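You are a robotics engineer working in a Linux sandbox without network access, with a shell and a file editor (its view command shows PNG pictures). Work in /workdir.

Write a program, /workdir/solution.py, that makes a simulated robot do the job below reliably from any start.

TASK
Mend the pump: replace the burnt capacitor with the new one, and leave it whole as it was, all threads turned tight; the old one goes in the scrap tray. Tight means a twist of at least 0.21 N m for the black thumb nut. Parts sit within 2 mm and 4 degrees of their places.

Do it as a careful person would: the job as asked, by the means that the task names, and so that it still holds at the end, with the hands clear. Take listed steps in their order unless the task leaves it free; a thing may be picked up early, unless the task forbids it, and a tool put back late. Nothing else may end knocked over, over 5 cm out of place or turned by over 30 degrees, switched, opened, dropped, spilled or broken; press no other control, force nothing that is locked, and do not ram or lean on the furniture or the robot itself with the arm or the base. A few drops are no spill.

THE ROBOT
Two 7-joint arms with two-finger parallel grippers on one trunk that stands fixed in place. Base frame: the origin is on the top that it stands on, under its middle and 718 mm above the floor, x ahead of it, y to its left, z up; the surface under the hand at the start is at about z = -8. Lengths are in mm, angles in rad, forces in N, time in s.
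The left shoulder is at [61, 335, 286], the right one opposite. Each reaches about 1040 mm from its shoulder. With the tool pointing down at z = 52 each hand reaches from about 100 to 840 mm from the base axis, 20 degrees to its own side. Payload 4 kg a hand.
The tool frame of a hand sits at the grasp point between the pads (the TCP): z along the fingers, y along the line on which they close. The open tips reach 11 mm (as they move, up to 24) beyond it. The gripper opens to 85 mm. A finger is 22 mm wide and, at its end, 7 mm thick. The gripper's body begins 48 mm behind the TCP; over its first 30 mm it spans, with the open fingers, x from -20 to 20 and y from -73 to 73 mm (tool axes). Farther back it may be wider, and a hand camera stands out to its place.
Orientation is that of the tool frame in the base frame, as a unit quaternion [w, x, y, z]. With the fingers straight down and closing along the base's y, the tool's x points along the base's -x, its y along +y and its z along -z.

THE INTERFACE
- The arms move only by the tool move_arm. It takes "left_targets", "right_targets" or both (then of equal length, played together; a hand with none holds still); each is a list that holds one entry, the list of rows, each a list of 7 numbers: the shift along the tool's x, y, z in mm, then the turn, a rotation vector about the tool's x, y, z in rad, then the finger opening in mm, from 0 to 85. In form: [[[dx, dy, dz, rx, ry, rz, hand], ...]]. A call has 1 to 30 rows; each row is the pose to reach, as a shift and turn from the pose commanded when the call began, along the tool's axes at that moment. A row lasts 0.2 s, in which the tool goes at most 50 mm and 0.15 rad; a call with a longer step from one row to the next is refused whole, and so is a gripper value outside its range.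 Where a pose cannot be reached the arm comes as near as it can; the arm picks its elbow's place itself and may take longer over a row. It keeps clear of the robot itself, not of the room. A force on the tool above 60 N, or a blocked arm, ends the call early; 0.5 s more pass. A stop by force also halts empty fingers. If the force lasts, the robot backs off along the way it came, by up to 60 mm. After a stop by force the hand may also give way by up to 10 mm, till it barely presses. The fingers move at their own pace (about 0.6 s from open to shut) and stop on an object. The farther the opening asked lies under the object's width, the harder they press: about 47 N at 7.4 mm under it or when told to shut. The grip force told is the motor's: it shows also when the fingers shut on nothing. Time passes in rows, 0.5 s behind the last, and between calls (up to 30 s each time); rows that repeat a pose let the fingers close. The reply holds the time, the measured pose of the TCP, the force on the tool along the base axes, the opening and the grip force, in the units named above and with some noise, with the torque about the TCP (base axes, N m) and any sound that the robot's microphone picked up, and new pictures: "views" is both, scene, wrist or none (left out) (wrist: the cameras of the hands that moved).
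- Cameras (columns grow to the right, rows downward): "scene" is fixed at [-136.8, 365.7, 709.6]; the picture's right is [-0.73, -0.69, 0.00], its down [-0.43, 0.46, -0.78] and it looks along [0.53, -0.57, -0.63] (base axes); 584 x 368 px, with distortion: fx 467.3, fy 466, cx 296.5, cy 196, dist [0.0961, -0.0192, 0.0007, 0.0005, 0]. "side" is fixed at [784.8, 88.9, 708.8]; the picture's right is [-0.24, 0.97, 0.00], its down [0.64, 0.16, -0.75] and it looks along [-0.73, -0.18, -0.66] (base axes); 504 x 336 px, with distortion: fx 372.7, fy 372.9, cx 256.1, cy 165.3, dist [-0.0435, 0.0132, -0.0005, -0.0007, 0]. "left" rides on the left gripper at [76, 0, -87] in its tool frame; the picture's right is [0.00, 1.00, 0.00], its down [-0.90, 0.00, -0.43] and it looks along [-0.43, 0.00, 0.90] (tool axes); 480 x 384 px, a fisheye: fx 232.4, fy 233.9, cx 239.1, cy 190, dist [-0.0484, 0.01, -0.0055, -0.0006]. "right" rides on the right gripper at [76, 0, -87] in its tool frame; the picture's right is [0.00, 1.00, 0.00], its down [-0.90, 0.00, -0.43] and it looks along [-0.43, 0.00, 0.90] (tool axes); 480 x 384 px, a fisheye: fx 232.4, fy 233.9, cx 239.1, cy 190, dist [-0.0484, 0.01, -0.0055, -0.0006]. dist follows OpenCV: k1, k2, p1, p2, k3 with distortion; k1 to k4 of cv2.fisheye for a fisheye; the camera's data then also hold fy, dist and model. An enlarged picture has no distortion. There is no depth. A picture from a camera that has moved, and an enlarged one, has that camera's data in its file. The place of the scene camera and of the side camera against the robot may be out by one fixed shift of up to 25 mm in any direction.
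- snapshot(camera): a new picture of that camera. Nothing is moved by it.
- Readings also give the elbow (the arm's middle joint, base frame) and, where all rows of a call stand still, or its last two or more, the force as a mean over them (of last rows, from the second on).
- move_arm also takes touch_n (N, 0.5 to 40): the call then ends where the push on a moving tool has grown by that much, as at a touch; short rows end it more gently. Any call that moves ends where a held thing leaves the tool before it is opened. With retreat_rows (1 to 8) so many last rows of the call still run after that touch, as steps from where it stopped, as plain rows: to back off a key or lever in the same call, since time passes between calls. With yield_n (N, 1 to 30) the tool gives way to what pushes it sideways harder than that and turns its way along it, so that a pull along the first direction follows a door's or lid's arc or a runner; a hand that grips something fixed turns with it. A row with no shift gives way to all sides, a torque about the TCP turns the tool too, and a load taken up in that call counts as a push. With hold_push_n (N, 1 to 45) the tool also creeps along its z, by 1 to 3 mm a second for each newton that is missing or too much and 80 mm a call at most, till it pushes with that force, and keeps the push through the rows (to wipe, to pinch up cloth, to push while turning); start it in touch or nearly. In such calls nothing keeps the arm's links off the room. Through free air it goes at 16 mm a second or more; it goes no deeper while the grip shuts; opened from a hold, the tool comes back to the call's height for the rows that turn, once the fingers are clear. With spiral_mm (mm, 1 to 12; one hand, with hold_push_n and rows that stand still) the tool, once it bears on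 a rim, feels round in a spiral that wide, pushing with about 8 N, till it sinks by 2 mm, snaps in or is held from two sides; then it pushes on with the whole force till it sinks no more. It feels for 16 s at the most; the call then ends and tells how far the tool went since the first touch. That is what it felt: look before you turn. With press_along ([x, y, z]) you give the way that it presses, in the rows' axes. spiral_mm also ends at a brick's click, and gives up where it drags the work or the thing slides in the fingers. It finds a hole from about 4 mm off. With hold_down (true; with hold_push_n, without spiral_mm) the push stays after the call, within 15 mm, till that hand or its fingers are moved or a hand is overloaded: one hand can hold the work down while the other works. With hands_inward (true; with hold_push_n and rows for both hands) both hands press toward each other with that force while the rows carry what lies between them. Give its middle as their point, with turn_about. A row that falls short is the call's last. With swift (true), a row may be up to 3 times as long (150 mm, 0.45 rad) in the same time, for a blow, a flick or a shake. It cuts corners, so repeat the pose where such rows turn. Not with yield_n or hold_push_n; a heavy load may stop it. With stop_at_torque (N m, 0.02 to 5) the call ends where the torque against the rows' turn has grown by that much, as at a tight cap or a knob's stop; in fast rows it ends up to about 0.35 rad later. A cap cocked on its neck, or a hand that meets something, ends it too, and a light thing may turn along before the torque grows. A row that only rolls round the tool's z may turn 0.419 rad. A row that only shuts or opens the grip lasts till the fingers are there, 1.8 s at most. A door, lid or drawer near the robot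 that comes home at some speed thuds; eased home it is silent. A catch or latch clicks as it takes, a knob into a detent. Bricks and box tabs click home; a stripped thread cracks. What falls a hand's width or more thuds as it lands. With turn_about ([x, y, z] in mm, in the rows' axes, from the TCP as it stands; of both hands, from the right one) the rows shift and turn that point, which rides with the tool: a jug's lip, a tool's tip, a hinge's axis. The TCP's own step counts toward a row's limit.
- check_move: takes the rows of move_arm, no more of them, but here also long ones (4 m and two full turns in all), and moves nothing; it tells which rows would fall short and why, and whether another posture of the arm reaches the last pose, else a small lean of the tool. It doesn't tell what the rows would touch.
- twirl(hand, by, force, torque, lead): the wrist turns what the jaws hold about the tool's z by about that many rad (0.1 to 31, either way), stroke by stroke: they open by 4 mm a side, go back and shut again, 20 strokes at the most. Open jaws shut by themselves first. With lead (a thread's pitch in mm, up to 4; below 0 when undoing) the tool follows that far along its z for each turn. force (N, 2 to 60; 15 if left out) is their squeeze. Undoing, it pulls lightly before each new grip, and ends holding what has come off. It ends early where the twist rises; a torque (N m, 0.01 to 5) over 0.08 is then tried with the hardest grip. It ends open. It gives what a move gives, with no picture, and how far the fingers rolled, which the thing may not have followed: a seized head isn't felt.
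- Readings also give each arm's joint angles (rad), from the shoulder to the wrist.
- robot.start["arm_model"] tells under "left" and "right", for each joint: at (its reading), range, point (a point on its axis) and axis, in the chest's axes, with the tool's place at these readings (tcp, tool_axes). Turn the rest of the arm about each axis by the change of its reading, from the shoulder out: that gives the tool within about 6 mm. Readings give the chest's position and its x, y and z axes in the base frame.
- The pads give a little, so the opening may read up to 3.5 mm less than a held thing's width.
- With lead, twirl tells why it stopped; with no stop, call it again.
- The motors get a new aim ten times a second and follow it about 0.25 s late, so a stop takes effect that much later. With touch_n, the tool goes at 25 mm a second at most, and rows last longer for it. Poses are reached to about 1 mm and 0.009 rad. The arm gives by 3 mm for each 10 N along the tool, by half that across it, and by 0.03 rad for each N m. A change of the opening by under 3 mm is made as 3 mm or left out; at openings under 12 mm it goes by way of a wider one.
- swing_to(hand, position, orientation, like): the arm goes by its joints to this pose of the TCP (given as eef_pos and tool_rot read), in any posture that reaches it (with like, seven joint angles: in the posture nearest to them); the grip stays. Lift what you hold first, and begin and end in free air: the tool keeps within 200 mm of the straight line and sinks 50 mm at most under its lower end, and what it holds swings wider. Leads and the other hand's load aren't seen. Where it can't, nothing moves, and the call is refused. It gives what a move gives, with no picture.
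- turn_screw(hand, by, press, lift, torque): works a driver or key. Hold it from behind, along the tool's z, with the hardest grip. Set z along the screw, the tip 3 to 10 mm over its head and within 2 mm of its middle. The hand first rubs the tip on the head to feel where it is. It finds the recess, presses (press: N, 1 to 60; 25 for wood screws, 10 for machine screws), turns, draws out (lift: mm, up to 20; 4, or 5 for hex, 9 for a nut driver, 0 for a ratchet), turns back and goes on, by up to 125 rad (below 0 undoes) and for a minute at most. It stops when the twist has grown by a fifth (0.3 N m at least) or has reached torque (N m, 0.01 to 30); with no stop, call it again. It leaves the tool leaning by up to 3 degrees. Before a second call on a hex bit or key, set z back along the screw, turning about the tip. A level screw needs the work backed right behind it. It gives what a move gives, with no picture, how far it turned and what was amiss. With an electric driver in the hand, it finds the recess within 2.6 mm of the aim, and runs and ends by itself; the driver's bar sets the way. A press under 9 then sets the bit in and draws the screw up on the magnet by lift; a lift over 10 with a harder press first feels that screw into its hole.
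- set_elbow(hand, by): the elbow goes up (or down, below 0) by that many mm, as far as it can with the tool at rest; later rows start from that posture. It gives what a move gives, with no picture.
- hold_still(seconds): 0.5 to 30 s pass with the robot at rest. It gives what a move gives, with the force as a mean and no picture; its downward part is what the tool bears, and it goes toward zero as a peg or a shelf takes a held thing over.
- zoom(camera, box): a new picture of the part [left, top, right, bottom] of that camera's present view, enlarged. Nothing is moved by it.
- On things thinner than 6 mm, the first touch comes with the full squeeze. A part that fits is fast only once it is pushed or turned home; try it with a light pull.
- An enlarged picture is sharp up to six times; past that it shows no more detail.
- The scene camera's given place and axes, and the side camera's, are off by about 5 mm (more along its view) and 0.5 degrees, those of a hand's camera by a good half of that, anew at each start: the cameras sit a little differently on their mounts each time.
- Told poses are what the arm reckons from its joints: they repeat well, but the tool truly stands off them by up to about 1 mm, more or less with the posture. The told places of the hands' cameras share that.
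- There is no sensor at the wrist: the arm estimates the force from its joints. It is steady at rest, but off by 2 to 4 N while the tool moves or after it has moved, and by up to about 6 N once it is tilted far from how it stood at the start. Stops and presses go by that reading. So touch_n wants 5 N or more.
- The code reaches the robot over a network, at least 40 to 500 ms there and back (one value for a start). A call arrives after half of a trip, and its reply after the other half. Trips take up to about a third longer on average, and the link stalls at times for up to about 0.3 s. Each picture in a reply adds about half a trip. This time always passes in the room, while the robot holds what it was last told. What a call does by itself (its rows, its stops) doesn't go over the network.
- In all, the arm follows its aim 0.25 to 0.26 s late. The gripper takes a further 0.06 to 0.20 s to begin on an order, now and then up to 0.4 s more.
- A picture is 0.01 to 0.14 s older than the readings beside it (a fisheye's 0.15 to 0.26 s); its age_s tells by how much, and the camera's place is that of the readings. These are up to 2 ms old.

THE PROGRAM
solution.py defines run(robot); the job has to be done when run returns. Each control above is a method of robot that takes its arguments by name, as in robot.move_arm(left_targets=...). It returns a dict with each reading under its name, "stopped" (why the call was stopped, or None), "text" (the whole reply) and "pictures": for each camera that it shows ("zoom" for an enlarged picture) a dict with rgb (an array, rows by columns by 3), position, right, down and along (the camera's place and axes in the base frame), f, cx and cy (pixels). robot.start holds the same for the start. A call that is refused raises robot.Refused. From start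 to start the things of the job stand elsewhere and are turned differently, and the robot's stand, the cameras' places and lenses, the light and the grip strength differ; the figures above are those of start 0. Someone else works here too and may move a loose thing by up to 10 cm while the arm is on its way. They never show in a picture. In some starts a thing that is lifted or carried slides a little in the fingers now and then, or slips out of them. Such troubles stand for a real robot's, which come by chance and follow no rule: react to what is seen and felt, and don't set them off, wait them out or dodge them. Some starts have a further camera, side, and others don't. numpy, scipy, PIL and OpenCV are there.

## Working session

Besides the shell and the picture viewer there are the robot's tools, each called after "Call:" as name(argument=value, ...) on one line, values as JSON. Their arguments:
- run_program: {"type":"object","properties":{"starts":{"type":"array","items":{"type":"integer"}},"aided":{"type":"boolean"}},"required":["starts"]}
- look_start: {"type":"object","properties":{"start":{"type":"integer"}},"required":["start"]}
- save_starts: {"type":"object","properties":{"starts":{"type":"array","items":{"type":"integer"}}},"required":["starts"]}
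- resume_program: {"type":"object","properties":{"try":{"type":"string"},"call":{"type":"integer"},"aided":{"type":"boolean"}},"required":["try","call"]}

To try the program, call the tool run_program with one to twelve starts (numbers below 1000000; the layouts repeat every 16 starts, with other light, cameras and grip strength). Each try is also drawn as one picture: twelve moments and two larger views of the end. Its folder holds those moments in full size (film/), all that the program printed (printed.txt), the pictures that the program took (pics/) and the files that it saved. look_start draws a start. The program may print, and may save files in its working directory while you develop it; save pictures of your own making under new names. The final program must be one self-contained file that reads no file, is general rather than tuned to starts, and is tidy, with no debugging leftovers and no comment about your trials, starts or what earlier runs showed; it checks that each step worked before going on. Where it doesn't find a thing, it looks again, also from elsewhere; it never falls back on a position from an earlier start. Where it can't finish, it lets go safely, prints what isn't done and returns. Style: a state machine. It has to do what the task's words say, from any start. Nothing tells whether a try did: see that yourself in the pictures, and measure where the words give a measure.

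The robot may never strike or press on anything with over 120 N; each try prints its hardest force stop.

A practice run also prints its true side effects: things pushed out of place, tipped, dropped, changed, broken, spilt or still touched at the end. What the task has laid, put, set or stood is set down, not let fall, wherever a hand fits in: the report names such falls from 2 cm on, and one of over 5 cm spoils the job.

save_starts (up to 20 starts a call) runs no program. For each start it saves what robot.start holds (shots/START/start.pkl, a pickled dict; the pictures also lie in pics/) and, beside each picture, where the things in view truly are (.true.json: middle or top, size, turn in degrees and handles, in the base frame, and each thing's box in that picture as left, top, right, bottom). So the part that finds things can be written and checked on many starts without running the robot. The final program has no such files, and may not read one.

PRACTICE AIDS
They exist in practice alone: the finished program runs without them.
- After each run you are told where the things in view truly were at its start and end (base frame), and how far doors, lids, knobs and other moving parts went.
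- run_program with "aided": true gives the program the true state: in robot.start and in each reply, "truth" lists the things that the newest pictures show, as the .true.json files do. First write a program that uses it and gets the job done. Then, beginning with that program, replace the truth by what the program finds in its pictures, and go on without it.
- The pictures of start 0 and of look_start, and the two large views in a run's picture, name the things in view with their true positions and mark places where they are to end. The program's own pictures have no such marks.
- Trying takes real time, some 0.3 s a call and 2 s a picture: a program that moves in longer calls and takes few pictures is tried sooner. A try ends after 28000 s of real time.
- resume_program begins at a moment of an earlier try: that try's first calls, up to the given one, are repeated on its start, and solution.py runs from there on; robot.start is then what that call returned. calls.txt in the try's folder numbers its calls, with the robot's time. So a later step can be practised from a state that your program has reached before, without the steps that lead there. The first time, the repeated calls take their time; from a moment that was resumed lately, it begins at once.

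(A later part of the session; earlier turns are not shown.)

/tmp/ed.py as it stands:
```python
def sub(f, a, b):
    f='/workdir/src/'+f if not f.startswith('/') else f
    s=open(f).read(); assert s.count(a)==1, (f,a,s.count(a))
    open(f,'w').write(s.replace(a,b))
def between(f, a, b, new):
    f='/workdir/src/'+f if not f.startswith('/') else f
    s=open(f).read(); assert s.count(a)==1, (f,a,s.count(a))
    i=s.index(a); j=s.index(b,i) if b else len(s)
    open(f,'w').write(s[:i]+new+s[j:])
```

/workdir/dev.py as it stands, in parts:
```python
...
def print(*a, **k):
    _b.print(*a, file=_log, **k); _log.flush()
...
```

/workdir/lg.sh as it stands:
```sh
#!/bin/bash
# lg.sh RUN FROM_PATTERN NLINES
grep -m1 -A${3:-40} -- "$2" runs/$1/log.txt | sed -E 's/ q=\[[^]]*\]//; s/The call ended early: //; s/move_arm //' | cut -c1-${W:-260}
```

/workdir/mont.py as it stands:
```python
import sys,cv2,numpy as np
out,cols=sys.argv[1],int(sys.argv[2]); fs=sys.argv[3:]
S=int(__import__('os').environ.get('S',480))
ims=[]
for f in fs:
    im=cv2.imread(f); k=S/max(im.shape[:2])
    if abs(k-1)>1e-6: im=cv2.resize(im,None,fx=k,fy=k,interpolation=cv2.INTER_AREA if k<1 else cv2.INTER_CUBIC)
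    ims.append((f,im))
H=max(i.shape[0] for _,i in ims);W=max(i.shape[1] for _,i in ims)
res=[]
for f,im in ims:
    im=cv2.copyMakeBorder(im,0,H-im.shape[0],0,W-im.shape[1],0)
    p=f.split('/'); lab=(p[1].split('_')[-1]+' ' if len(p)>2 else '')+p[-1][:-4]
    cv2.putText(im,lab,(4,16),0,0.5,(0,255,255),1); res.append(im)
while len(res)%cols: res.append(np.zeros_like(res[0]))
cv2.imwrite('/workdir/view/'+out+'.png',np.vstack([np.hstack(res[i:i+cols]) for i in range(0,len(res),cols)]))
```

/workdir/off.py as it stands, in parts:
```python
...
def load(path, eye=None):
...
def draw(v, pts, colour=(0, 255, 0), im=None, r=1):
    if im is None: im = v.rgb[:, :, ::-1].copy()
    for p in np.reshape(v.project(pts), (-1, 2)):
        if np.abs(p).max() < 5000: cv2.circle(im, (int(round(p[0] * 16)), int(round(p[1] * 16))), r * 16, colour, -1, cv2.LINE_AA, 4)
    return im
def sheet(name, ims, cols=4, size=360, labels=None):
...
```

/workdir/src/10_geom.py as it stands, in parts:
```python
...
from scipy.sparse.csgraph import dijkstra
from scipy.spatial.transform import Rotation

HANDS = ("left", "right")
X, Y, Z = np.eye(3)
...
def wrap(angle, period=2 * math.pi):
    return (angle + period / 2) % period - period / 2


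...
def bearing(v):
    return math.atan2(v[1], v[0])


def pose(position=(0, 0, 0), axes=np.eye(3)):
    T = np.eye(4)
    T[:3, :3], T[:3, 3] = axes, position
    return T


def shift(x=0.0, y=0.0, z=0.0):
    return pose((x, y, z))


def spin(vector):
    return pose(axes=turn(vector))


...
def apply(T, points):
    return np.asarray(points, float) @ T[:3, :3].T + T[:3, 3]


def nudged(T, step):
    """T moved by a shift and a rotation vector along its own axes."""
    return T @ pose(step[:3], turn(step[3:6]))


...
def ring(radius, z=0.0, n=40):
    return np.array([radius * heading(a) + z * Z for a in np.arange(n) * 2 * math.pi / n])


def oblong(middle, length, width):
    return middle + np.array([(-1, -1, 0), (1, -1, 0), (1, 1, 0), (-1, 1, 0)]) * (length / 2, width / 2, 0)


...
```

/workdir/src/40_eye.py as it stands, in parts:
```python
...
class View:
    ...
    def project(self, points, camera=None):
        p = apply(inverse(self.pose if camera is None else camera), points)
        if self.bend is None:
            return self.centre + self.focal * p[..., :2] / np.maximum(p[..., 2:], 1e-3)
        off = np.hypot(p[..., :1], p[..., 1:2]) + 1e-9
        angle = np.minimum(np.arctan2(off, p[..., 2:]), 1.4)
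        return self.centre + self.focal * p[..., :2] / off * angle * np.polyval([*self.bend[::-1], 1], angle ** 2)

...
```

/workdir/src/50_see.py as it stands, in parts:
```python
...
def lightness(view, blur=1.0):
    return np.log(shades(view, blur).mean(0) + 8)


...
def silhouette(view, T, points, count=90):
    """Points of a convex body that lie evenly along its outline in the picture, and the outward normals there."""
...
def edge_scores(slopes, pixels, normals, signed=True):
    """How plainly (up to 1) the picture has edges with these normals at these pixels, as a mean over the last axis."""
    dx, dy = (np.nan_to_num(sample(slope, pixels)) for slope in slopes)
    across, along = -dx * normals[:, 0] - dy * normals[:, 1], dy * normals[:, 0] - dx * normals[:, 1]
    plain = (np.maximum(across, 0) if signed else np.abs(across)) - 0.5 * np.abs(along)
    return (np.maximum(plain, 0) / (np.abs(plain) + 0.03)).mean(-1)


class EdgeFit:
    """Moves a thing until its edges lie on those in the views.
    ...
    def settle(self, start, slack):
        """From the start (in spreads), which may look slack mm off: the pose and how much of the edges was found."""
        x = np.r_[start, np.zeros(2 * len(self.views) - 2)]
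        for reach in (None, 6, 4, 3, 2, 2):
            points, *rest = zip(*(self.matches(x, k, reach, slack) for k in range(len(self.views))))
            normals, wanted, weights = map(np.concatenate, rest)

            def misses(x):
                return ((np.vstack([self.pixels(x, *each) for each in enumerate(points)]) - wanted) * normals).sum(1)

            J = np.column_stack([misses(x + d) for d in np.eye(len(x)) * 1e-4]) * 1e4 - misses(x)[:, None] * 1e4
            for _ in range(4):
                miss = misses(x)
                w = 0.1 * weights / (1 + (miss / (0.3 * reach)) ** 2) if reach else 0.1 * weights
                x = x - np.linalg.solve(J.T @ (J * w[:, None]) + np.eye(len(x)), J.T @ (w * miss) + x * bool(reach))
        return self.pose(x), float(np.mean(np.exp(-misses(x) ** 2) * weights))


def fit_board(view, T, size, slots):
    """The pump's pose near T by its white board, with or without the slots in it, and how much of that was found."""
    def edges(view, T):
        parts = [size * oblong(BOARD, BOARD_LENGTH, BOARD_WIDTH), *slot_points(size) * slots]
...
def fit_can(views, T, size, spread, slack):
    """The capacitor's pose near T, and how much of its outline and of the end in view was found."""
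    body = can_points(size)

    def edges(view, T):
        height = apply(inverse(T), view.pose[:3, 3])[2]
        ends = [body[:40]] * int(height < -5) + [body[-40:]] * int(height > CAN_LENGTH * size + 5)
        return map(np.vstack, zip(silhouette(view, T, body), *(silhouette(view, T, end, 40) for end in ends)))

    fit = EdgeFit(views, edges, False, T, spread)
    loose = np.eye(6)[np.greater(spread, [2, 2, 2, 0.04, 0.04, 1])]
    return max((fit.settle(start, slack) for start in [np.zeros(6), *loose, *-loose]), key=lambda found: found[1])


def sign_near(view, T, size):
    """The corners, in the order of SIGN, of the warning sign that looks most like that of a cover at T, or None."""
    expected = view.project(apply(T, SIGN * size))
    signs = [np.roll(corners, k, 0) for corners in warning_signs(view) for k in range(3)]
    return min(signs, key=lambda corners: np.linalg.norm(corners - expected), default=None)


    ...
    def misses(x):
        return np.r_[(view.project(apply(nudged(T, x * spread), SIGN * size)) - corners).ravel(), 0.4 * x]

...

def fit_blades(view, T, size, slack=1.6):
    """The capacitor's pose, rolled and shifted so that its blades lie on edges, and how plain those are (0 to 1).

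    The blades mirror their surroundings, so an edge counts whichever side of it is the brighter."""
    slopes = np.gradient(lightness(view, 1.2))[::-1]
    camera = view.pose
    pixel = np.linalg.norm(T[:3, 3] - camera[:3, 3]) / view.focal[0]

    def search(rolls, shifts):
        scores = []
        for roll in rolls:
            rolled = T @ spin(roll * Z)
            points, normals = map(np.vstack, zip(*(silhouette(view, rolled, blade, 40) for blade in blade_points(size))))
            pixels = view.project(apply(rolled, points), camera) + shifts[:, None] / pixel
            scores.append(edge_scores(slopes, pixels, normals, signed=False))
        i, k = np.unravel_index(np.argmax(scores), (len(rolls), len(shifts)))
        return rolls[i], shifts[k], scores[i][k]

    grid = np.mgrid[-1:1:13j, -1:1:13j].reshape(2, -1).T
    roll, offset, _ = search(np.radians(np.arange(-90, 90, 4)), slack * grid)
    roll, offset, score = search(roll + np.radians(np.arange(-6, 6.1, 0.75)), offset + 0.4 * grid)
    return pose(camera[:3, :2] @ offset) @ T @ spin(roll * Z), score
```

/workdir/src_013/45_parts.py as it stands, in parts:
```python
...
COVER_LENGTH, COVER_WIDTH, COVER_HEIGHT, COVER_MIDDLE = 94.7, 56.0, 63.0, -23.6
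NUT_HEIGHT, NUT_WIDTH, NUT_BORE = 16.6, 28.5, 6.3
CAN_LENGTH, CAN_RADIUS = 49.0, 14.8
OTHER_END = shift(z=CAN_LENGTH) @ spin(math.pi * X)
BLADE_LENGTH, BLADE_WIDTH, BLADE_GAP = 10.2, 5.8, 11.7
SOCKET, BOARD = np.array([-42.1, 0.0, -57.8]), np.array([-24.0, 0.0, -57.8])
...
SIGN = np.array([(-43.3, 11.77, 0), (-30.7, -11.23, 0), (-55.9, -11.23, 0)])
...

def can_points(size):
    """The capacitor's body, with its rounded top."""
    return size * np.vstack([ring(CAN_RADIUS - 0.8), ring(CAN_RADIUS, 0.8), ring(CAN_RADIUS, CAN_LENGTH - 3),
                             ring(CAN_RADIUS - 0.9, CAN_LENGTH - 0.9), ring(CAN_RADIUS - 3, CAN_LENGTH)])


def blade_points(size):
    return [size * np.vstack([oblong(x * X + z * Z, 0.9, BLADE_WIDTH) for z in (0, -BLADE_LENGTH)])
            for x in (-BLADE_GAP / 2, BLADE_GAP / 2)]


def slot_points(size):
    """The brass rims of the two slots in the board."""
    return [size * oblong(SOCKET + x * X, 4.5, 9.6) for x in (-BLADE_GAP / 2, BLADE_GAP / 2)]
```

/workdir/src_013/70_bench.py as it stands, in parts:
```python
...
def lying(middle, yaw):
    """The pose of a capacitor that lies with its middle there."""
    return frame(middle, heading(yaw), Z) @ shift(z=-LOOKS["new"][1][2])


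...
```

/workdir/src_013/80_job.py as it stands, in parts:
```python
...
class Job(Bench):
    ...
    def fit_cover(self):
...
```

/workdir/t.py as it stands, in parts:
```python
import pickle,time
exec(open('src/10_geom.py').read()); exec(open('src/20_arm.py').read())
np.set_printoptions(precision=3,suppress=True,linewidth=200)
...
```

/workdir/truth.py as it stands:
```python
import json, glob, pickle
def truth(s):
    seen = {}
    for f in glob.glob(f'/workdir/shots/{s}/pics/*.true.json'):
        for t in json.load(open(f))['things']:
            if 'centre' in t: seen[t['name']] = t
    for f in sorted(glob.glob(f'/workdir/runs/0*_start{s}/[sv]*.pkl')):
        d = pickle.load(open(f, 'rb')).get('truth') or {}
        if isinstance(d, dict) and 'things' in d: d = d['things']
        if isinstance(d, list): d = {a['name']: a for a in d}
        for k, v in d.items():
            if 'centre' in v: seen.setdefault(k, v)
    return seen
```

```bash
cd /workdir && grep -E "^==|TROUBLE|place " runs/013_start26/log.txt | head -30 | cut -c1-200; cat t/why.py; cat t/dry.py
```

```text
== survey #0 t=0.0 main=left size=1.000 table=0.0 cpu=0
   place pump [256.17   2.82 165.92] x [-0.31 -0.95  0.  ] z [0. 0. 1.]
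   place stud [256.17   2.82 165.92] x [-0.31 -0.95  0.  ] z [0. 0. 1.]
   place nut [256.17   2.82 165.92] x [-0.31 -0.95  0.  ] z [0. 0. 1.]
   place old [269.05  42.89 108.11] x [-0.31 -0.95  0.  ] z [0. 0. 1.]
   place cover [256.17   2.82 165.92] x [-0.31 -0.95  0.  ] z [0. 0. 1.]
   place leaflet [370.39  -3.72  -5.  ] x [-0.03 -1.    0.  ] z [ 0.5  -0.02  0.87]
   place tray [ 259.25 -242.41   -5.  ] x [-0.08  1.    0.  ] z [0. 0. 1.]
   place block [238.53 208.63  -5.  ] x [0.14 0.99 0.  ] z [0. 0. 1.]
   place new [284.17 187.43   9.8 ] x [0. 0. 1.] z [0.19 0.98 0.  ]
== measure #22 t=45.0 main=left size=1.000 table=-5.0 cpu=5
   place pump [256.73   4.57 175.67] x [-0.31 -0.95  0.  ] z [0. 0. 1.]
   place stud [256.73   4.57 175.67] x [-0.31 -0.95  0.  ] z [0. 0. 1.]
   place nut [256.73   4.57 175.67] x [-0.31 -0.95  0.  ] z [0. 0. 1.]
   place old [269.18  43.3  119.81] x [-0.31 -0.95  0.  ] z [0. 0. 1.]
   place cover [256.73   4.57 175.67] x [-0.31 -0.95  0.  ] z [0. 0. 1.]
== unscrew #63 t=127.3 main=right size=0.966 table=-1.2 cpu=6
   place pump [256.5    4.79 175.46] x [-0.31 -0.95 -0.  ] z [ 0. -0.  1.]
   place stud [256.5    4.79 175.46] x [-0.31 -0.95 -0.  ] z [ 0. -0.  1.]
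   place nut [256.5    4.79 175.46] x [-0.31 -0.95 -0.  ] z [ 0. -0.  1.]
   place old [269.01  43.53 119.62] x [-0.31 -0.95 -0.  ] z [ 0. -0.  1.]
   place cover [256.5    4.79 175.46] x [-0.31 -0.95 -0.  ] z [ 0. -0.  1.]
== park_nut #75 t=361.5 main=right size=0.966 table=-1.2 cpu=7
   place nut [136.5   94.9    0.67] x [-1.  0.  0.] z [0. 0. 1.]
== lift_cover #82 t=379.0 main=right size=0.966 table=-1.2 cpu=7
   place pump [256.48   5.02 176.07] x [-0.31 -0.95 -0.  ] z [-0. -0.  1.]
   place stud [256.48   5.02 176.07] x [-0.31 -0.95 -0.  ] z [-0. -0.  1.]
   place old [269.    43.74 120.21] x [-0.31 -0.95 -0.  ] z [-0. -0.  1.]
   place cover [256.48   5.02 176.07] x [-0.31 -0.95 -0.  ] z [-0. -0.  1.]
== park_cover #91 t=395.9 main=right size=0.966 table=-1.2 cpu=7
import sys; sys.path.insert(0,'/workdir')
from fake2 import *
def why(arm,T,op,ignore=(),other=False):
    self=arm; q,room=arm.chain.solve(T); 
    centres, radii, n = self.chain.balls(q, op, self.load)
    hand, links, lr = centres[:, :n], centres[:, :n + 14], radii[:n + 14]
    sway = np.r_[np.zeros(n), np.linspace(0, 60, 6)]
    g={'things':self.rig.distance(centres[:, :n + 6], ignore) - radii[:n + 6] - sway,
       'other':ball_gaps(links, lr, *(part[0 if other else -6:] for part in self.other.balls())),
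       'self':ball_gaps(hand, radii[:n], centres[:, n + 9:], radii[n + 9:])}
    for i,s in enumerate(MAST): g[f'mast{i}']=s.distance(links)-lr
    return f'room {room[0]:.2f} '+' '.join(f'{k} {v.min():.0f}@{v.argmin()}' for k,v in g.items())
if __name__=='__main__':
  st=int(sys.argv[1]); r,job=make(abs(st),np.sign(st)); s=job.size
  print(job.places['new'][:3].round(2), len(hand_balls(50)))
  for arm in job.rig.arms:
    job.rest(arm)
  for arm in job.rig.arms:
    for way in ('foot','across','ends'):
        poses,costs,w=lying_grasps(job.places['new'],s,way)
        q,room=arm.chain.solve(poses); free=arm.clearance(q,w+14,('new','table'),False)
        sc=np.minimum(free,room*100)
        for i in np.argsort(-sc)[:2]:
            print(arm.name,way,poses[i][:3,2].round(2),poses[i][:3,0].round(2),why(arm,poses[i],w+14,('new','table')),'|',why(arm,poses[i]@shift(z=-60),w+14,('new','table')))
import sys; sys.path.insert(0,'/workdir')
from fake2 import *
import traceback
def dry(st, end=1):
    r,job=make(st, end)
    job.see_cover=lambda arm,**k: job.places['cover']
    job.see_can=lambda arm,can,*a: (can,1,can,1)
    job.see_board=lambda arm: None; job.spot=lambda *a: None; job.sightings=lambda *a: []
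    G['sign_near']=lambda *a: np.zeros((3,2))
    cnt={}
    G['calibrate']=lambda eye,sights,cover,size:(cnt.update({eye.arm.name[0]:len(sights)}),(cover,size,0))[1]
    G['fit_sign']=lambda v,c,T,*a:(T,0)
    Arm.seat=lambda s,T,*a: s.go(T)
    out=[]; t0=time.time(); state='measure'; n=0
    hd=job.hold_down
    def hd2():
        try: T=hd(); D=inverse(job.places['pump'])@T; out.append(f"press {apply(D,24*Z)[:2].round()} z{D[:3,2].round(1)}"); return T
        except Trouble as e: out.append(f'NOHOLD {e}'); return job.helper.aim
    job.hold_down=hd2
    while state and n<25:
        n+=1
        try:
            was=state; state=getattr(job,state)()
        except Trouble as e:
            if 'caught' in str(e): job.let_go(job.main); state='tighten'; continue
            out.append(f'TROUBLE {state}: {e} @{[f.name for f in traceback.extract_tb(e.__traceback__)][1:]}'); break
        if was=='park_cover': out.append(f"nut {job.places['nut'][:2,3].round()} cover {job.places['cover'][:2,3].round()}")
        if state=='relay_new': out.append('RELAY '+' '.join(f'{a.name} {a.width:.0f}' for a in job.rig.arms if a.holds))
        if was=='relay_new': out.append(f"to {job.middle('new').round()}")
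        if was=='hand_over': out.append(f"meet {job.main.pose[:3,3].round()}")
    print(st,end,job.main.name,cnt,round(r.t),f'{time.time()-t0:.0f}s',*out,flush=True)
for st in sys.argv[1:]: dry(abs(int(st)), -1 if st[0]=='-' else 1)
```

```bash
cd /workdir && cat fake2.py; sed -n 1,60p fake.py; W=200 ./lg.sh 013_start26 "== pull_old" 16
```

```text
exec(open('/workdir/fake.py').read().split('def make(')[0].replace('G = Job.measure', 'G = Job.measure'))
EXTRA = {4: dict(tray=(120, 631, 60), block=(30, 198, 0), leaflet=(-150, 400, 95)), 8: dict(tray=(11, 210, 100), block=(40, -195, 0), leaflet=(-210, 50, 90)), 14: dict(block=(236, 27, 0))}
AXIS = {1: -159, 7: -90}
Fake.hold_still = lambda s, **k: s.reply()
_tw = Fake.twirl
def tw(s, hand, by, **o):
    r = _tw(s, hand, by); r['text'] = 'come off, torque asked for'; return r
Fake.twirl = tw
def make(st, end=1):
    r = Fake(st); job = r.job = Job(r); t = _t.truth(st); rig = job.rig
    p = t['blue water pump']; job.size = s = p['size'][0] / 223; rig.table = z = p['foot_top_z'][0]
    job.note_pump(upright([*t['black thumb nut']['centre'][:2], z + 183 * s], math.radians(p['yaw'])))
    job.footprints += list(apply(job.places['pump'], oblong(-10 * X, 220, 108))[:, :2])
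    for n, m in (('tray', 'scrap tray'), ('block', 'spares block'), ('leaflet', 'water pump leaflet')):
        x, y, yaw = (*t[m]['centre'][:2], t[m]['yaw']) if m in t else EXTRA[st][n]
        T = upright([x, y, z], math.radians(yaw))
        if n == 'leaflet': T = T @ shift(y=-94) @ spin(-LEAFLET_LEAN * X); job.footprints += list(apply(T, oblong(0 * X, 0.9 * LEAFLET_WIDTH, 0))[:, :2])
        else: job.footprints += list(apply(T, ring(40, n=8))[:, :2])
        job.note(n, T)
    k = t['new capacitor']; job.footprints.append(k['centre'][:2])
    yaw = AXIS.get(st % 16, k['yaw'] + 90)
    job.note('new', frame([*k['centre'][:2], z + 14.8 * s], end * heading(math.radians(yaw)), Z) @ shift(z=-20 * s))
    take = job.take
    def take2(arm, name, width, *a): r.thing[arm.name] = width; take(arm, name, width, *a)
    job.take = take2
    return r, job
Eye.zoom = Eye.look = lambda s, *a, **k: s.first
# kinematic stand-in for the robot, for dry runs of the planning
import sys; sys.path.insert(0,'/workdir')
from off import *
import truth as _t, time
G = Job.measure.__globals__
def layout(st):
    t = {}
    for s in (st + 48, st + 32, st + 16, st):
        t.update({k: v for k, v in _t.truth(s).items() if 'centre' in v})
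    for f in glob.glob(f'runs/*_start{st}/*.pkl'):
        if 's2' in f or 's3' in f or 'survey' in f:
            for k, v in pickle.load(open(f, 'rb')).get('truth', {}).items(): t.setdefault(k, v)
    return t
class Fake:
    class Refused(Exception): pass
    def __init__(s, st):
        s.start = pickle.load(open(f'shots/{st}/start.pkl', 'rb')); S = s.start
        chest = pose(S['chest position'], np.array(S['chest axes']).T)
        s.c = {h: Chain(S['arm_model'][h], chest) for h in HANDS}
        s.q = {h: np.array(S[h + '_joint angles']) for h in HANDS}; s.w = {h: 85.0 for h in HANDS}; s.f = {h: 0 for h in HANDS}
        s.aim = {h: s.c[h].forward(s.q[h])[0][0] for h in HANDS}; s.thing = {h: 0 for h in HANDS}; s.t = 0; s.job = None; s.worst = (1e9,); s.state = ''
    def reply(s, stop=None, text=''):
        r = dict(stopped=stop, text=text, clock=s.t)
        for h in HANDS:
            T = s.c[h].forward(s.q[h])[0][0]
            r.update({h + '_eef_pos': T[:3, 3], h + '_tool_rot': np.roll(Rotation.from_matrix(T[:3, :3]).as_quat(), 1), h + '_joint angles': s.q[h].copy(), h + '_grip_width': s.w[h], h + '_finger_force': s.f[h],
                      h + '_wrist_force': np.zeros(3), h + '_moment': np.zeros(3)})
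        return r
    def step(s, h, T1):
        c = s.c[h]; q = s.q[h]
        for _ in range(4):
            T, p, ax = c.forward(q); T = T[0]
            miss = np.r_[(T1[:3, 3] - T[:3, 3]) / 1000, turn_vector(T1[:3, :3] @ T[:3, :3].T)]
            if np.abs(miss).max() < 2e-5: break
            J = np.c_[np.cross(ax[0], T[:3, 3] - p[0]) / 1000, ax[0]].T; W = np.ones(7)
            for _ in range(2):
                dq = W * (J.T @ np.linalg.solve((J * W) @ J.T + 1e-6 * np.eye(6), miss))
                over = (q + dq > c.range[:, 1]) | (q + dq < c.range[:, 0])
                if not over.any(): break
                W[over] = 1e-6
            q = np.clip(q + dq, *c.range.T)
        s.q[h] = q
        return gap(c.forward(q)[0][0], T1)
    def move_arm(s, left_targets=None, right_targets=None, **o):
        h = 'left' if left_targets else 'right'; rows = np.array((left_targets or right_targets)[0]); A = s.aim[h]
        assert len(rows) <= 30
        Ts = [A] + [nudged(A, r) for r in rows]
        for a, b in zip(Ts, Ts[1:]):
            d, an = gap(a, b)
            if d > 50 or an > 0.15: raise s.Refused(f'step {d} {an}')
        stop = None
        if 'touch_n' in o and gap(Ts[0], Ts[1])[0] < 1.6 and len(Ts) > 6: Ts = Ts[:-4]; stop = 'as was asked'
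        for T in Ts[1:]:
            d, an = s.step(h, T); s.t += 0.2
            if d > 3 or an > 0.03: s.aim[h] = s.c[h].forward(s.q[h])[0][0]; return s.reply(None, 'out of reach')
        s.aim[h] = Ts[-1]; s.t += 0.6
        s.w[h] = max(rows[-1, 6], s.thing[h]); s.f[h] = 40 if rows[-1, 6] < s.thing[h] else 0
        if not s.f[h]: s.thing[h] = 0
        return s.reply(stop)
    def set_elbow(s, hand, by):
== pull_old #96 t=407.4 main=right size=0.966 table=-1.2 cpu=8
  #97 right n=8  t=410.0 p=[268.5, 42.8, 228.7] F=[-0.1, 1.4, -0.2] M=[-0.32, -0.06, -0.03] w=44.5/0.1 
  picture v098_pull_old_zr
  #99 right n=1  t=411.7 p=[267.9, 41.6, 223.3] F=[0.6, 0.7, 1.4] M=[-0.24, 0.09, 0.04] w=44.5/0.0 
  #100 right n=1  t=412.8 p=[268.0, 41.9, 223.6] F=[0.5, 0.7, 1.3] M=[-0.24, 0.08, 0.04] w=44.5/0.1 
  #101 right n=2  t=414.0 p=[268.3, 43.1, 223.7] F=[0.1, 0.4, 0.8] M=[-0.17, -0.03, -0.01] w=44.5/0.0 
  #102 right n=11 {'touch_n': 10} t=417.1 p=[269.1, 43.1, 172.9] F=[-1.4, -0.2, 1.6] M=[0.0, -0.24, 0.15] w=44.5/0.1 
  #103 right n=1  t=418.6 p=[268.7, 43.2, 173.0] F=[-1.1, -0.2, 1.4] M=[-0.04, -0.34, 0.14] w=28.3/40.1 
  #104 left n=1  t=421.6 p=[379.9, 560.2, 419.7] F=[2.0, 2.0, 1.3] M=[-0.21, 0.45, -0.13] w=0.0/31.9 
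!! TROUBLE pull_old the left arm has no free way ['pull_old', 'hold_down', 'travel']
   place pump [256.26   4.23 176.07] x [-0.3  -0.95 -0.  ] z [-0. -0.  1.]
   place stud [256.26   4.23 176.07] x [-0.3  -0.95 -0.  ] z [-0. -0.  1.]
   place old [268.67  42.99 120.21] x [-0.3  -0.95 -0.  ] z [-0. -0.  1.]
pull_old: the left arm has no free way
== recover #104 t=421.6 main=right size=0.966 table=-1.2 cpu=12
  #105 right n=1  t=426.0 p=[268.7, 43.2, 172.9] F=[-1.3, 0.0, 1.2] M=[-0.06, -0.32, 0.14] w=40.1/0.0 
  #106 right n=5  t=427.9 p=[269.5, 43.1, 198.0] F=[-1.1, 1.2, 0.3] M=[-0.24, -0.26, -0.03] w=40.1/0.0 
```

```bash
cd /workdir && cat > /tmp/e.py <<'E'
import sys; sys.path.insert(0,'/workdir')
from ed import *
sub('45_parts.py','CAN_LENGTH, CAN_RADIUS = 49.0, 14.8','CAN_LENGTH, CAN_RADIUS = 48.3, 14.8')
sub('45_parts.py','10.2, 5.8, 11.7','10.9, 5.8, 11.7')
between('45_parts.py','def can_points(','def blade_points(','''def can_points(size):
    """The capacitor's body, from the rim of its foot to the rim of its top."""
    return size * np.vstack([ring(CAN_RADIUS - 0.8), ring(CAN_RADIUS, 1.0), ring(CAN_RADIUS, CAN_LENGTH - 1.8),
                             ring(CAN_RADIUS - 1.35, CAN_LENGTH)])


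''')
sub('50_see.py','''    fit = EdgeFit(views, edges, False, T, spread)
    loose = np.eye(6)[np.greater(spread, [2, 2, 2, 0.04, 0.04, 1])]
    return max((fit.settle(start, slack) for start in [np.zeros(6), *loose, *-loose]), key=lambda found: found[1])
''','''    return EdgeFit(views, edges, False, T, spread).best(slack)
''')
sub('50_see.py','''        return self.pose(x), float(np.mean(np.exp(-misses(x) ** 2) * weights))
''','''        return self.pose(x), float(np.mean(np.exp(-misses(x) ** 2) * weights))

    def best(self, slack):
        starts = [np.zeros(6), *3.4 * qmc.Halton(6, scramble=False).random(31)[1:] - 1.7]
        return max((self.settle(start, slack) for start in starts), key=lambda found: found[1])
''')
sub('10_geom.py','import Rotation\n','import Rotation\nfrom scipy.stats import qmc\n')
between('50_see.py','def fit_blades(',None,'''def fit_blades(views, T, size):
    """The capacitor's pose, rolled so that its blades lie on edges, and how plain those are (0 to 1).

    The blades mirror their surroundings, so an edge counts whichever side of it is the brighter."""
    rolls, shifts = np.radians(np.arange(-90, 90)), np.mgrid[-1.5:1.6:0.75, -1.5:1.6:0.75].reshape(2, -1).T
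    scores = np.zeros(len(rolls))
    for view in views:
        slopes = np.gradient(lightness(view, 1.0))[::-1]
        for i, roll in enumerate(rolls):
            rolled = T @ spin(roll * Z)
            points, normals = map(np.vstack, zip(*(silhouette(view, rolled, blade, 40) for blade in blade_points(size))))
            scores[i] += edge_scores(slopes, view.project(apply(rolled, points)) + shifts[:, None], normals, False).max()
    scores = ndimage.gaussian_filter1d(scores / len(views), 1.0, mode="wrap")
    return T @ spin(rolls[scores.argmax()] * Z), scores.max()
''')
E
python3 /tmp/e.py; cat > t/blade.py <<'E'
import sys,time; sys.path.insert(0,'/workdir')
from off import *
G=fit_can.__globals__
P=dict(L=10.9,w=5.8,g=11.7,t=0.9)
G['blade_points']=lambda size:[size*np.vstack([oblong(x*X+z*Z,P['t'],P['w']) for z in (0,-P['L'])]) for x in (-P['g']/2,P['g']/2)]
items=[]
for run in sorted(glob.glob('runs/013_*')):
    fs=sorted(glob.glob(f'{run}/v*_hand_over_*.png')+glob.glob(f'{run}/v*_check_blades_*.png')+glob.glob(f'{run}/v*_plug_in_*.png'))[:6]
    for i,f in enumerate(fs):
        if i==4: continue
        v=load(f); can=v.tool@v.grasp if v.holds else v.other_tool@v.other_grasp; ts=v.truth['blue water pump']['size'][0]/222.6
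        t0=time.time(); T,found=fit_can([v],can,ts,[4,4,4,0.15,0.15,1e-4],7); t=v.truth['new capacitor']
        print('%.2f/%.1f'%(found,math.degrees(math.acos(T[2,2]))-t['tilt']),end=' ')
        if i in (0,1,3): items.append((v,T,ts,i))
print(time.time()-t0)
def score(verbose=False):
    s=[]
    for v,T,ts,i in items:
        T2,f=fit_blades([v],T,ts); s.append(f)
        if verbose:
            t=v.truth['new capacitor']
            print(v.path[5:],'yaw err %.1f'%math.degrees(wrap(bearing(T2[:3,0])-math.radians(t['yaw']),math.pi/2)),'tilt',t['tilt'],'%.2f'%f)
    return np.mean(s)
for it in range(1):
    for k,vals in (('L',(10,10.3,10.6,10.9,11.2)),('g',(11.4,11.6,11.8,12,12.2)),('w',(5.6,5.8,6,6.2,6.4)),('t',(0.7,0.9,1.1,1.3,1.5))):
        r=[]
        for x in vals: P[k]=x; r.append(score())
        P[k]=vals[int(np.argmax(r))]; print(k,vals,np.round(r,3).tolist())
score(True)
E
OMP_NUM_THREADS=1 python3 t/blade.py
```

```text
0.63/0.3 0.56/0.3 0.49/0.4 0.75/0.4 0.63/0.4 0.65/-0.2 0.56/0.3 0.74/-0.0 0.63/2.2 0.72/-0.0 0.61/0.2 0.67/-0.1 0.75/-0.8 0.75/-0.2 0.64/0.3 0.61/0.0 0.59/0.0 0.65/-0.7 0.73/0.4 0.71/0.5 0.68/-0.1 0.64/0.1 0.64/0.2 0.66/0.1 0.67/0.0 0.38275694847106934
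L (10, 10.3, 10.6, 10.9, 11.2) [0.698, 0.705, 0.695, 0.683, 0.671]
g (11.4, 11.6, 11.8, 12, 12.2) [0.693, 0.702, 0.706, 0.703, 0.695]
w (5.6, 5.8, 6, 6.2, 6.4) [0.705, 0.706, 0.7, 0.686, 0.671]
t (0.7, 0.9, 1.1, 1.3, 1.5) [0.702, 0.706, 0.704, 0.696, 0.683]
013_start18/v148_hand_over_zr yaw err 0.6 tilt 90 0.73
013_start18/v153_hand_over_zr yaw err -0.8 tilt 39 0.73
013_start18/v166_check_blades_zr yaw err -0.8 tilt 39 0.75
013_start19/v153_hand_over_zr yaw err 1.8 tilt 78 0.68
013_start19/v158_hand_over_zr yaw err -0.1 tilt 29 0.72
013_start19/v172_check_blades_zr yaw err 0.6 tilt 29 0.67
013_start21/v164_hand_over_zl yaw err 9.4 tilt 90 0.68
013_start21/v166_hand_over_zl yaw err -0.6 tilt 40 0.70
013_start21/v176_check_blades_zl yaw err 1.6 tilt 40 0.67
013_start25/v151_hand_over_zr yaw err 0.0 tilt 80 0.88
013_start25/v154_hand_over_zr yaw err -0.6 tilt 32 0.72
013_start25/v168_check_blades_zr yaw err 0.4 tilt 32 0.65
013_start27/v159_hand_over_zr yaw err -0.3 tilt 90 0.59
013_start27/v163_hand_over_zr yaw err -0.9 tilt 57 0.74
013_start27/v177_check_blades_zr yaw err -2.0 tilt 57 0.70
```

```bash
cd /workdir && cat > /tmp/e.py <<'E'
import sys; sys.path.insert(0,'/workdir')
from ed import *
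sub('45_parts.py','10.9, 5.8, 11.7','10.3, 5.8, 11.8')
sub('45_parts.py','OTHER_END = shift(z=CAN_LENGTH) @ spin(math.pi * X)\n','')
sub('45_parts.py','def blade_points(','''def reversed_can(T, size):
    return T @ shift(z=CAN_LENGTH * size) @ spin(math.pi * X)


def blade_points(''')
sub('45_parts.py','def slot_points(','''def cover_faces(size):
    """The cover's top with its rounded corners, the sign on it and the hole for the stud."""
    top = oblong(COVER_MIDDLE * X, COVER_LENGTH - 6, COVER_WIDTH - 6)[:, None] + ring(3, n=16)
    return [size * top.reshape(-1, 3), size * SIGN, size * ring(3.6)]


def slot_points(''')
sub('50_see.py','def sign_near(','''def fit_cover(view, T, size, spread, slack):
    """The cover's pose near T, and how much of the edges on its top was found."""
    faces = cover_faces(size)

    def edges(view, T):
        return map(np.vstack, zip(*(silhouette(view, T, face, count) for face, count in zip(faces, (120, 45, 25)))))

    return EdgeFit([view], edges, False, T, spread).best(slack)


def sign_near(''')
E
python3 /tmp/e.py; cat > t/cov.py <<'E'
import sys,time; sys.path.insert(0,'/workdir')
from off import *
ims=[];labs=[]; rng=np.random.default_rng(0)
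for f in sorted(glob.glob('runs/013_*/v*_fit_cover_*.png')):
    v=load(f)
    if v.holds!='cover': continue
    T0=v.tool@v.grasp
    if not np.all(np.abs(v.project(apply(T0,COVER_MIDDLE*X))-240)<100): continue
    t=v.truth['grey terminal cover']
    for k in range(3):
        S=v.tool@nudged(np.eye(4),np.array([5,0,5,0,0.2,0])*rng.choice([-1,1],6)*(k>0))@v.grasp
        t0=time.time(); T,found=fit_cover(v,S,v.size,[5,1,6,0.02,0.15,0.02],8)
        print(f[9:],apply(T,np.array([COVER_MIDDLE,0,-31.5])*v.size)-t['centre'],'tilt %.1f'%math.degrees(math.acos(T[2,2])),t['tilt'],'yaw %.1f'%math.degrees(bearing(T[:3,0])),t['yaw'],'%.2f'%found,'%.1fs'%(time.time()-t0))
    ims.append(draw(v,apply(T,np.vstack([silhouette(v,T,x,60)[0] for x in cover_faces(v.size)])))); labs.append(f[9:])
sheet('a',ims,4,400,labs)
E
OMP_NUM_THREADS=1 python3 t/cov.py; cat > t/lie.py <<'E'
import sys,time; sys.path.insert(0,'/workdir')
from off import *
for f in sorted(glob.glob('runs/013_*/v*_pick_new_*.png')):
    v=load(f); t=v.truth.get('new capacitor'); P=v.places['new']; m=apply(P,23*Z)
    can=lying(np.array([*m[:2],v.table+14.8*v.size]),bearing(P[:3,2])); out=[]
    for _ in range(2):
        can,found=fit_can([v],can,v.size,[2,6,6,0.25,0.02,1e-4],10); b=fit_blades([v],can,v.size)[1]
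        out.append(f"{found:.2f} b {b:.2f} {apply(can,19*v.size*Z)-t['centre']}")
        can=reversed_can(can,v.size)
    print(f[14:21],' | '.join(out))
E
OMP_NUM_THREADS=1 python3 t/lie.py
```

```text
start18/v196_fit_cover_zl.png [-1.2   0.65  1.01] tilt 0.5 0 yaw -86.4 -86.0 0.62 0.3s
start18/v196_fit_cover_zl.png [-1.3   1.05  1.44] tilt 0.5 0 yaw -86.2 -86.0 0.58 0.3s
start18/v196_fit_cover_zl.png [-1.29  1.06  1.45] tilt 0.5 0 yaw -86.3 -86.0 0.58 0.3s
start19/v337_fit_cover_zl.png [-0.13  0.99  1.14] tilt 0.3 0 yaw -104.0 -104.0 0.60 0.3s
start19/v337_fit_cover_zl.png [-0.11  1.    1.13] tilt 0.3 0 yaw -104.0 -104.0 0.60 0.3s
start19/v337_fit_cover_zl.png [-0.14  0.99  1.16] tilt 0.3 0 yaw -104.0 -104.0 0.62 0.3s
start19/v434_fit_cover_zl.png [0.41 0.92 0.88] tilt 13.0 13 yaw -103.9 -104.0 0.63 0.3s
start19/v434_fit_cover_zl.png [0.4  0.89 0.85] tilt 13.0 13 yaw -103.9 -104.0 0.63 0.2s
start19/v434_fit_cover_zl.png [ -1.9 -11.2   9.6] tilt 3.5 13 yaw -104.0 -104.0 0.33 0.3s
start19/v531_fit_cover_zl.png [0.33 1.14 1.39] tilt 12.4 12 yaw -103.4 -103.0 0.71 0.2s
start19/v531_fit_cover_zl.png [0.34 1.08 1.36] tilt 12.4 12 yaw -103.4 -103.0 0.70 0.2s
start19/v531_fit_cover_zl.png [  1.59   2.68 -11.74] tilt 10.6 12 yaw -103.1 -103.0 0.19 0.3s
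start19/v619_fit_cover_zl.png [0.36 0.56 0.76] tilt 12.6 13 yaw -103.8 -104.0 0.68 0.3s
start19/v619_fit_cover_zl.png [ -0.31  -3.18 -14.09] tilt 8.9 13 yaw -103.6 -104.0 0.20 0.3s
start19/v619_fit_cover_zl.png [ 0.19 -0.25  0.47] tilt 12.8 13 yaw -103.7 -104.0 0.53 0.2s
start19/v714_fit_cover_zl.png [-0.05  0.34  1.  ] tilt 12.3 12 yaw -103.5 -103.0 0.69 0.2s
start19/v714_fit_cover_zl.png [-2.16 -8.43 13.25] tilt 3.2 12 yaw -103.4 -103.0 0.30 0.3s
start19/v714_fit_cover_zl.png [ -0.78  -4.37 -14.3 ] tilt 9.5 12 yaw -103.5 -103.0 0.20 0.2s
start19/v810_fit_cover_zl.png [0.11 1.27 1.19] tilt 12.5 12 yaw -103.5 -103.0 0.65 0.3s
start19/v810_fit_cover_zl.png [-0.05  0.51  0.92] tilt 12.7 12 yaw -103.4 -103.0 0.53 0.3s
start19/v810_fit_cover_zl.png [-0.05  0.51  0.92] tilt 12.7 12 yaw -103.4 -103.0 0.53 0.2s
start21/v208_fit_cover_zr.png [0.23 0.79 1.68] tilt 0.3 0 yaw -68.3 -68.0 0.58 0.3s
start21/v208_fit_cover_zr.png [0.23 0.79 1.68] tilt 0.3 0 yaw -68.3 -68.0 0.58 0.3s
start21/v208_fit_cover_zr.png [0.23 0.8  1.66] tilt 0.3 0 yaw -68.3 -68.0 0.58 0.3s
start25/v262_fit_cover_zl.png [0.41 0.57 1.59] tilt 0.2 0 yaw -97.7 -98.0 0.62 0.3s
start25/v262_fit_cover_zl.png [0.4  0.54 1.56] tilt 0.2 0 yaw -97.7 -98.0 0.61 0.2s
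start25/v262_fit_cover_zl.png [0.47 0.84 1.7 ] tilt 0.3 0 yaw -97.6 -98.0 0.68 0.3s
start27/v206_fit_cover_zl.png [-0.3  -0.21  2.35] tilt 1.4 1 yaw -12.5 -13.0 0.61 0.3s
start27/v206_fit_cover_zl.png [-0.29 -0.18  2.34] tilt 1.4 1 yaw -12.5 -13.0 0.58 0.2s
start27/v206_fit_cover_zl.png [0.33 0.85 8.14] tilt 1.8 1 yaw -12.6 -13.0 0.41 0.3s
16/v137 0.69 b 0.10 [-9.99  1.63  2.15] | 0.91 b 0.23 [-0.4   1.74  2.5 ]
16/v139 0.64 b 0.24 [-9.61  0.42  0.67] | 0.77 b 0.69 [0.35 0.59 1.06]
16/v145 0.74 b 0.11 [-10.11   0.65   0.66] | 0.91 b 0.26 [-0.38  0.63  0.84]
16/v147 0.62 b 0.24 [-9.68  0.14  1.1 ] | 0.76 b 0.68 [0.35 0.34 1.55]
16/v173 0.34 b 0.48 [-18.13 -50.84   1.85] | 0.42 b 0.41 [-17.37 -52.6    2.13]
16/v206 0.20 b 0.21 [ -0.32 -52.72  -3.13] | 0.41 b 0.21 [ -2.79 -44.5   -3.35]
16/v218 0.10 b 0.09 [-116.18  -42.54   -4.  ] | 0.16 b 0.25 [-105.43  -35.94   -4.18]
16/v224 0.38 b 0.54 [ 16.29 -80.62  -0.01] | 0.46 b 0.20 [ 22.21 -65.21   1.98]
18/v140 0.86 b 0.72 [-0.76  0.13  1.83] | 0.70 b 0.21 [7.95 4.56 1.43]
18/v142 0.87 b 0.74 [-0.76  0.31  1.93] | 0.70 b 0.21 [7.92 4.73 1.63]
19/v140 0.38 b 0.09 [ 0.6  -9.04 -0.6 ] | 0.42 b 0.08 [-0.34  1.01 -0.6 ]
19/v143 0.38 b 0.13 [ -0.22 -13.84  -1.04] | 0.35 b 0.38 [ 0.45 -3.19  0.02]
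19/v145 0.30 b 0.24 [ 0.3  -7.01 -2.13] | 0.33 b 0.18 [  0.41 -14.2   -1.89]
20/v147 0.12 b 0.16 [141.81 257.26   0.94] | 0.13 b 0.18 [143.14 251.41  -0.69]
20/v163 0.16 b 0.19 [149.15 209.7    4.16] | 0.19 b 0.18 [152.46 220.88   4.25]
20/v171 0.23 b 0.27 [158.74 227.68   0.55] | 0.25 b 0.19 [178.68 228.27  -0.05]
20/v186 0.27 b 0.36 [213.29 220.89  -1.2 ] | 0.29 b 0.30 [216.36 231.93  -1.73]
20/v195 0.20 b 0.22 [125.64 220.78   1.44] | 0.19 b 0.19 [125.46 230.39   1.73]
20/v203 0.72 b 0.28 [-10.35   4.23   3.33] | 0.82 b 0.79 [0.   0.14 4.16]
20/v206 0.66 b 0.30 [-7.93  3.28  1.92] | 0.87 b 0.51 [ 2.41 -0.72  2.49]
21/v148 0.73 b 0.06 [-8.39 -5.9   1.55] | 0.94 b 0.26 [-0.18  0.1   1.06]
21/v151 0.60 b 0.06 [-6.83 -5.16  0.45] | 0.81 b 0.79 [1.17 0.63 0.64]
21/v157 0.76 b 0.68 [1.57 0.21 0.1 ] | 0.63 b 0.09 [-6.49 -5.81 -0.46]
25/v139 0.45 b 0.13 [-7.96  2.95 -2.84] | 0.46 b 0.20 [ 1.38 -0.83 -3.57]
25/v143 0.39 b 0.14 [-10.99   3.67  -0.9 ] | 0.39 b 0.50 [-1.37  0.69 -0.26]
25/v145 0.39 b 0.52 [-1.88  0.77 -1.38] | 0.42 b 0.13 [-11.16   3.66  -1.45]
27/v147 0.74 b 0.16 [ -3.48 -10.46   5.28] | 0.90 b 0.22 [-0.2  -0.89  5.13]
27/v151 0.69 b 0.14 [-4.2  -8.    3.34] | 0.83 b 0.70 [-0.95  1.47  3.61]
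27/v153 0.84 b 0.72 [-0.79  1.02  4.12] | 0.64 b 0.15 [-4.03 -8.4   4.01]
```

View /workdir/view/a.png

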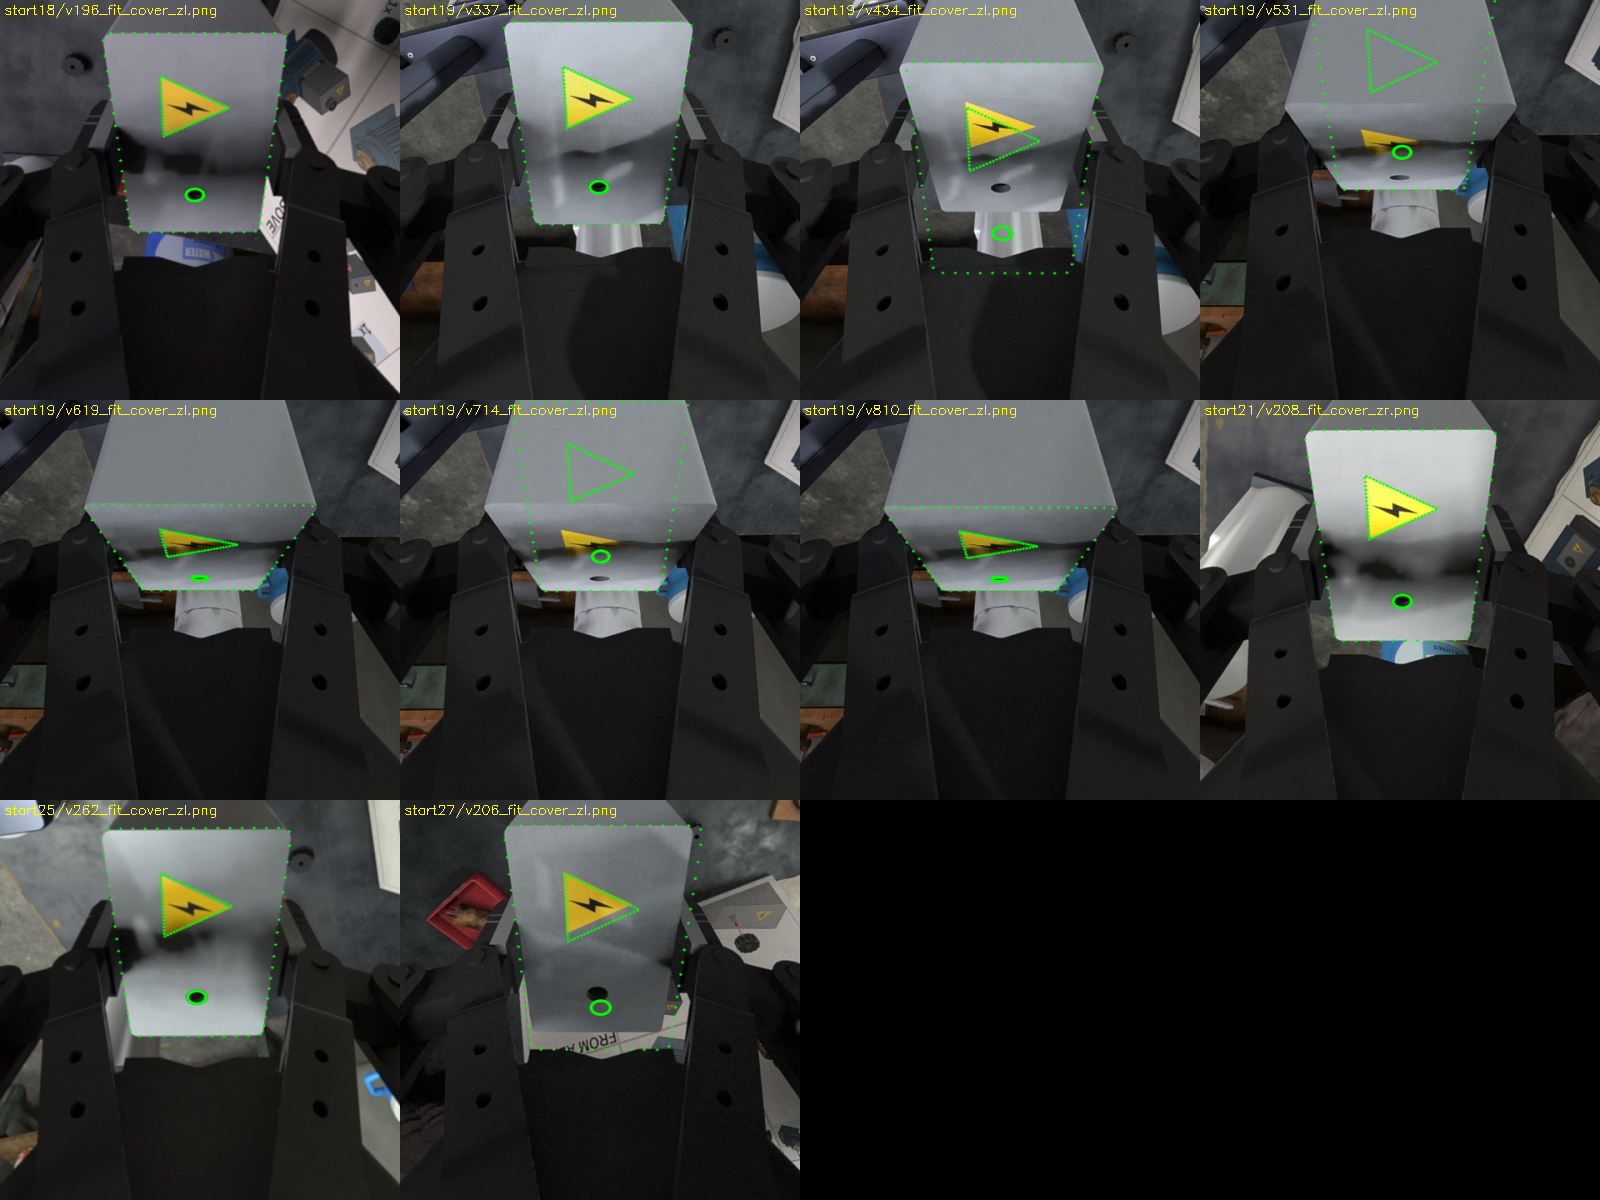

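```bash
cd /workdir && S=380 python3 mont.py a 5 runs/013_start19/v143*.png runs/013_start{18,21,25,27}/v*take_nut*.png runs/013_start25/v143*.png $(for s in 18 21 25 27; do ls runs/013_start$s/v*start_nut*.png | sed -n 2p; done)
```

```text
(no output)
```

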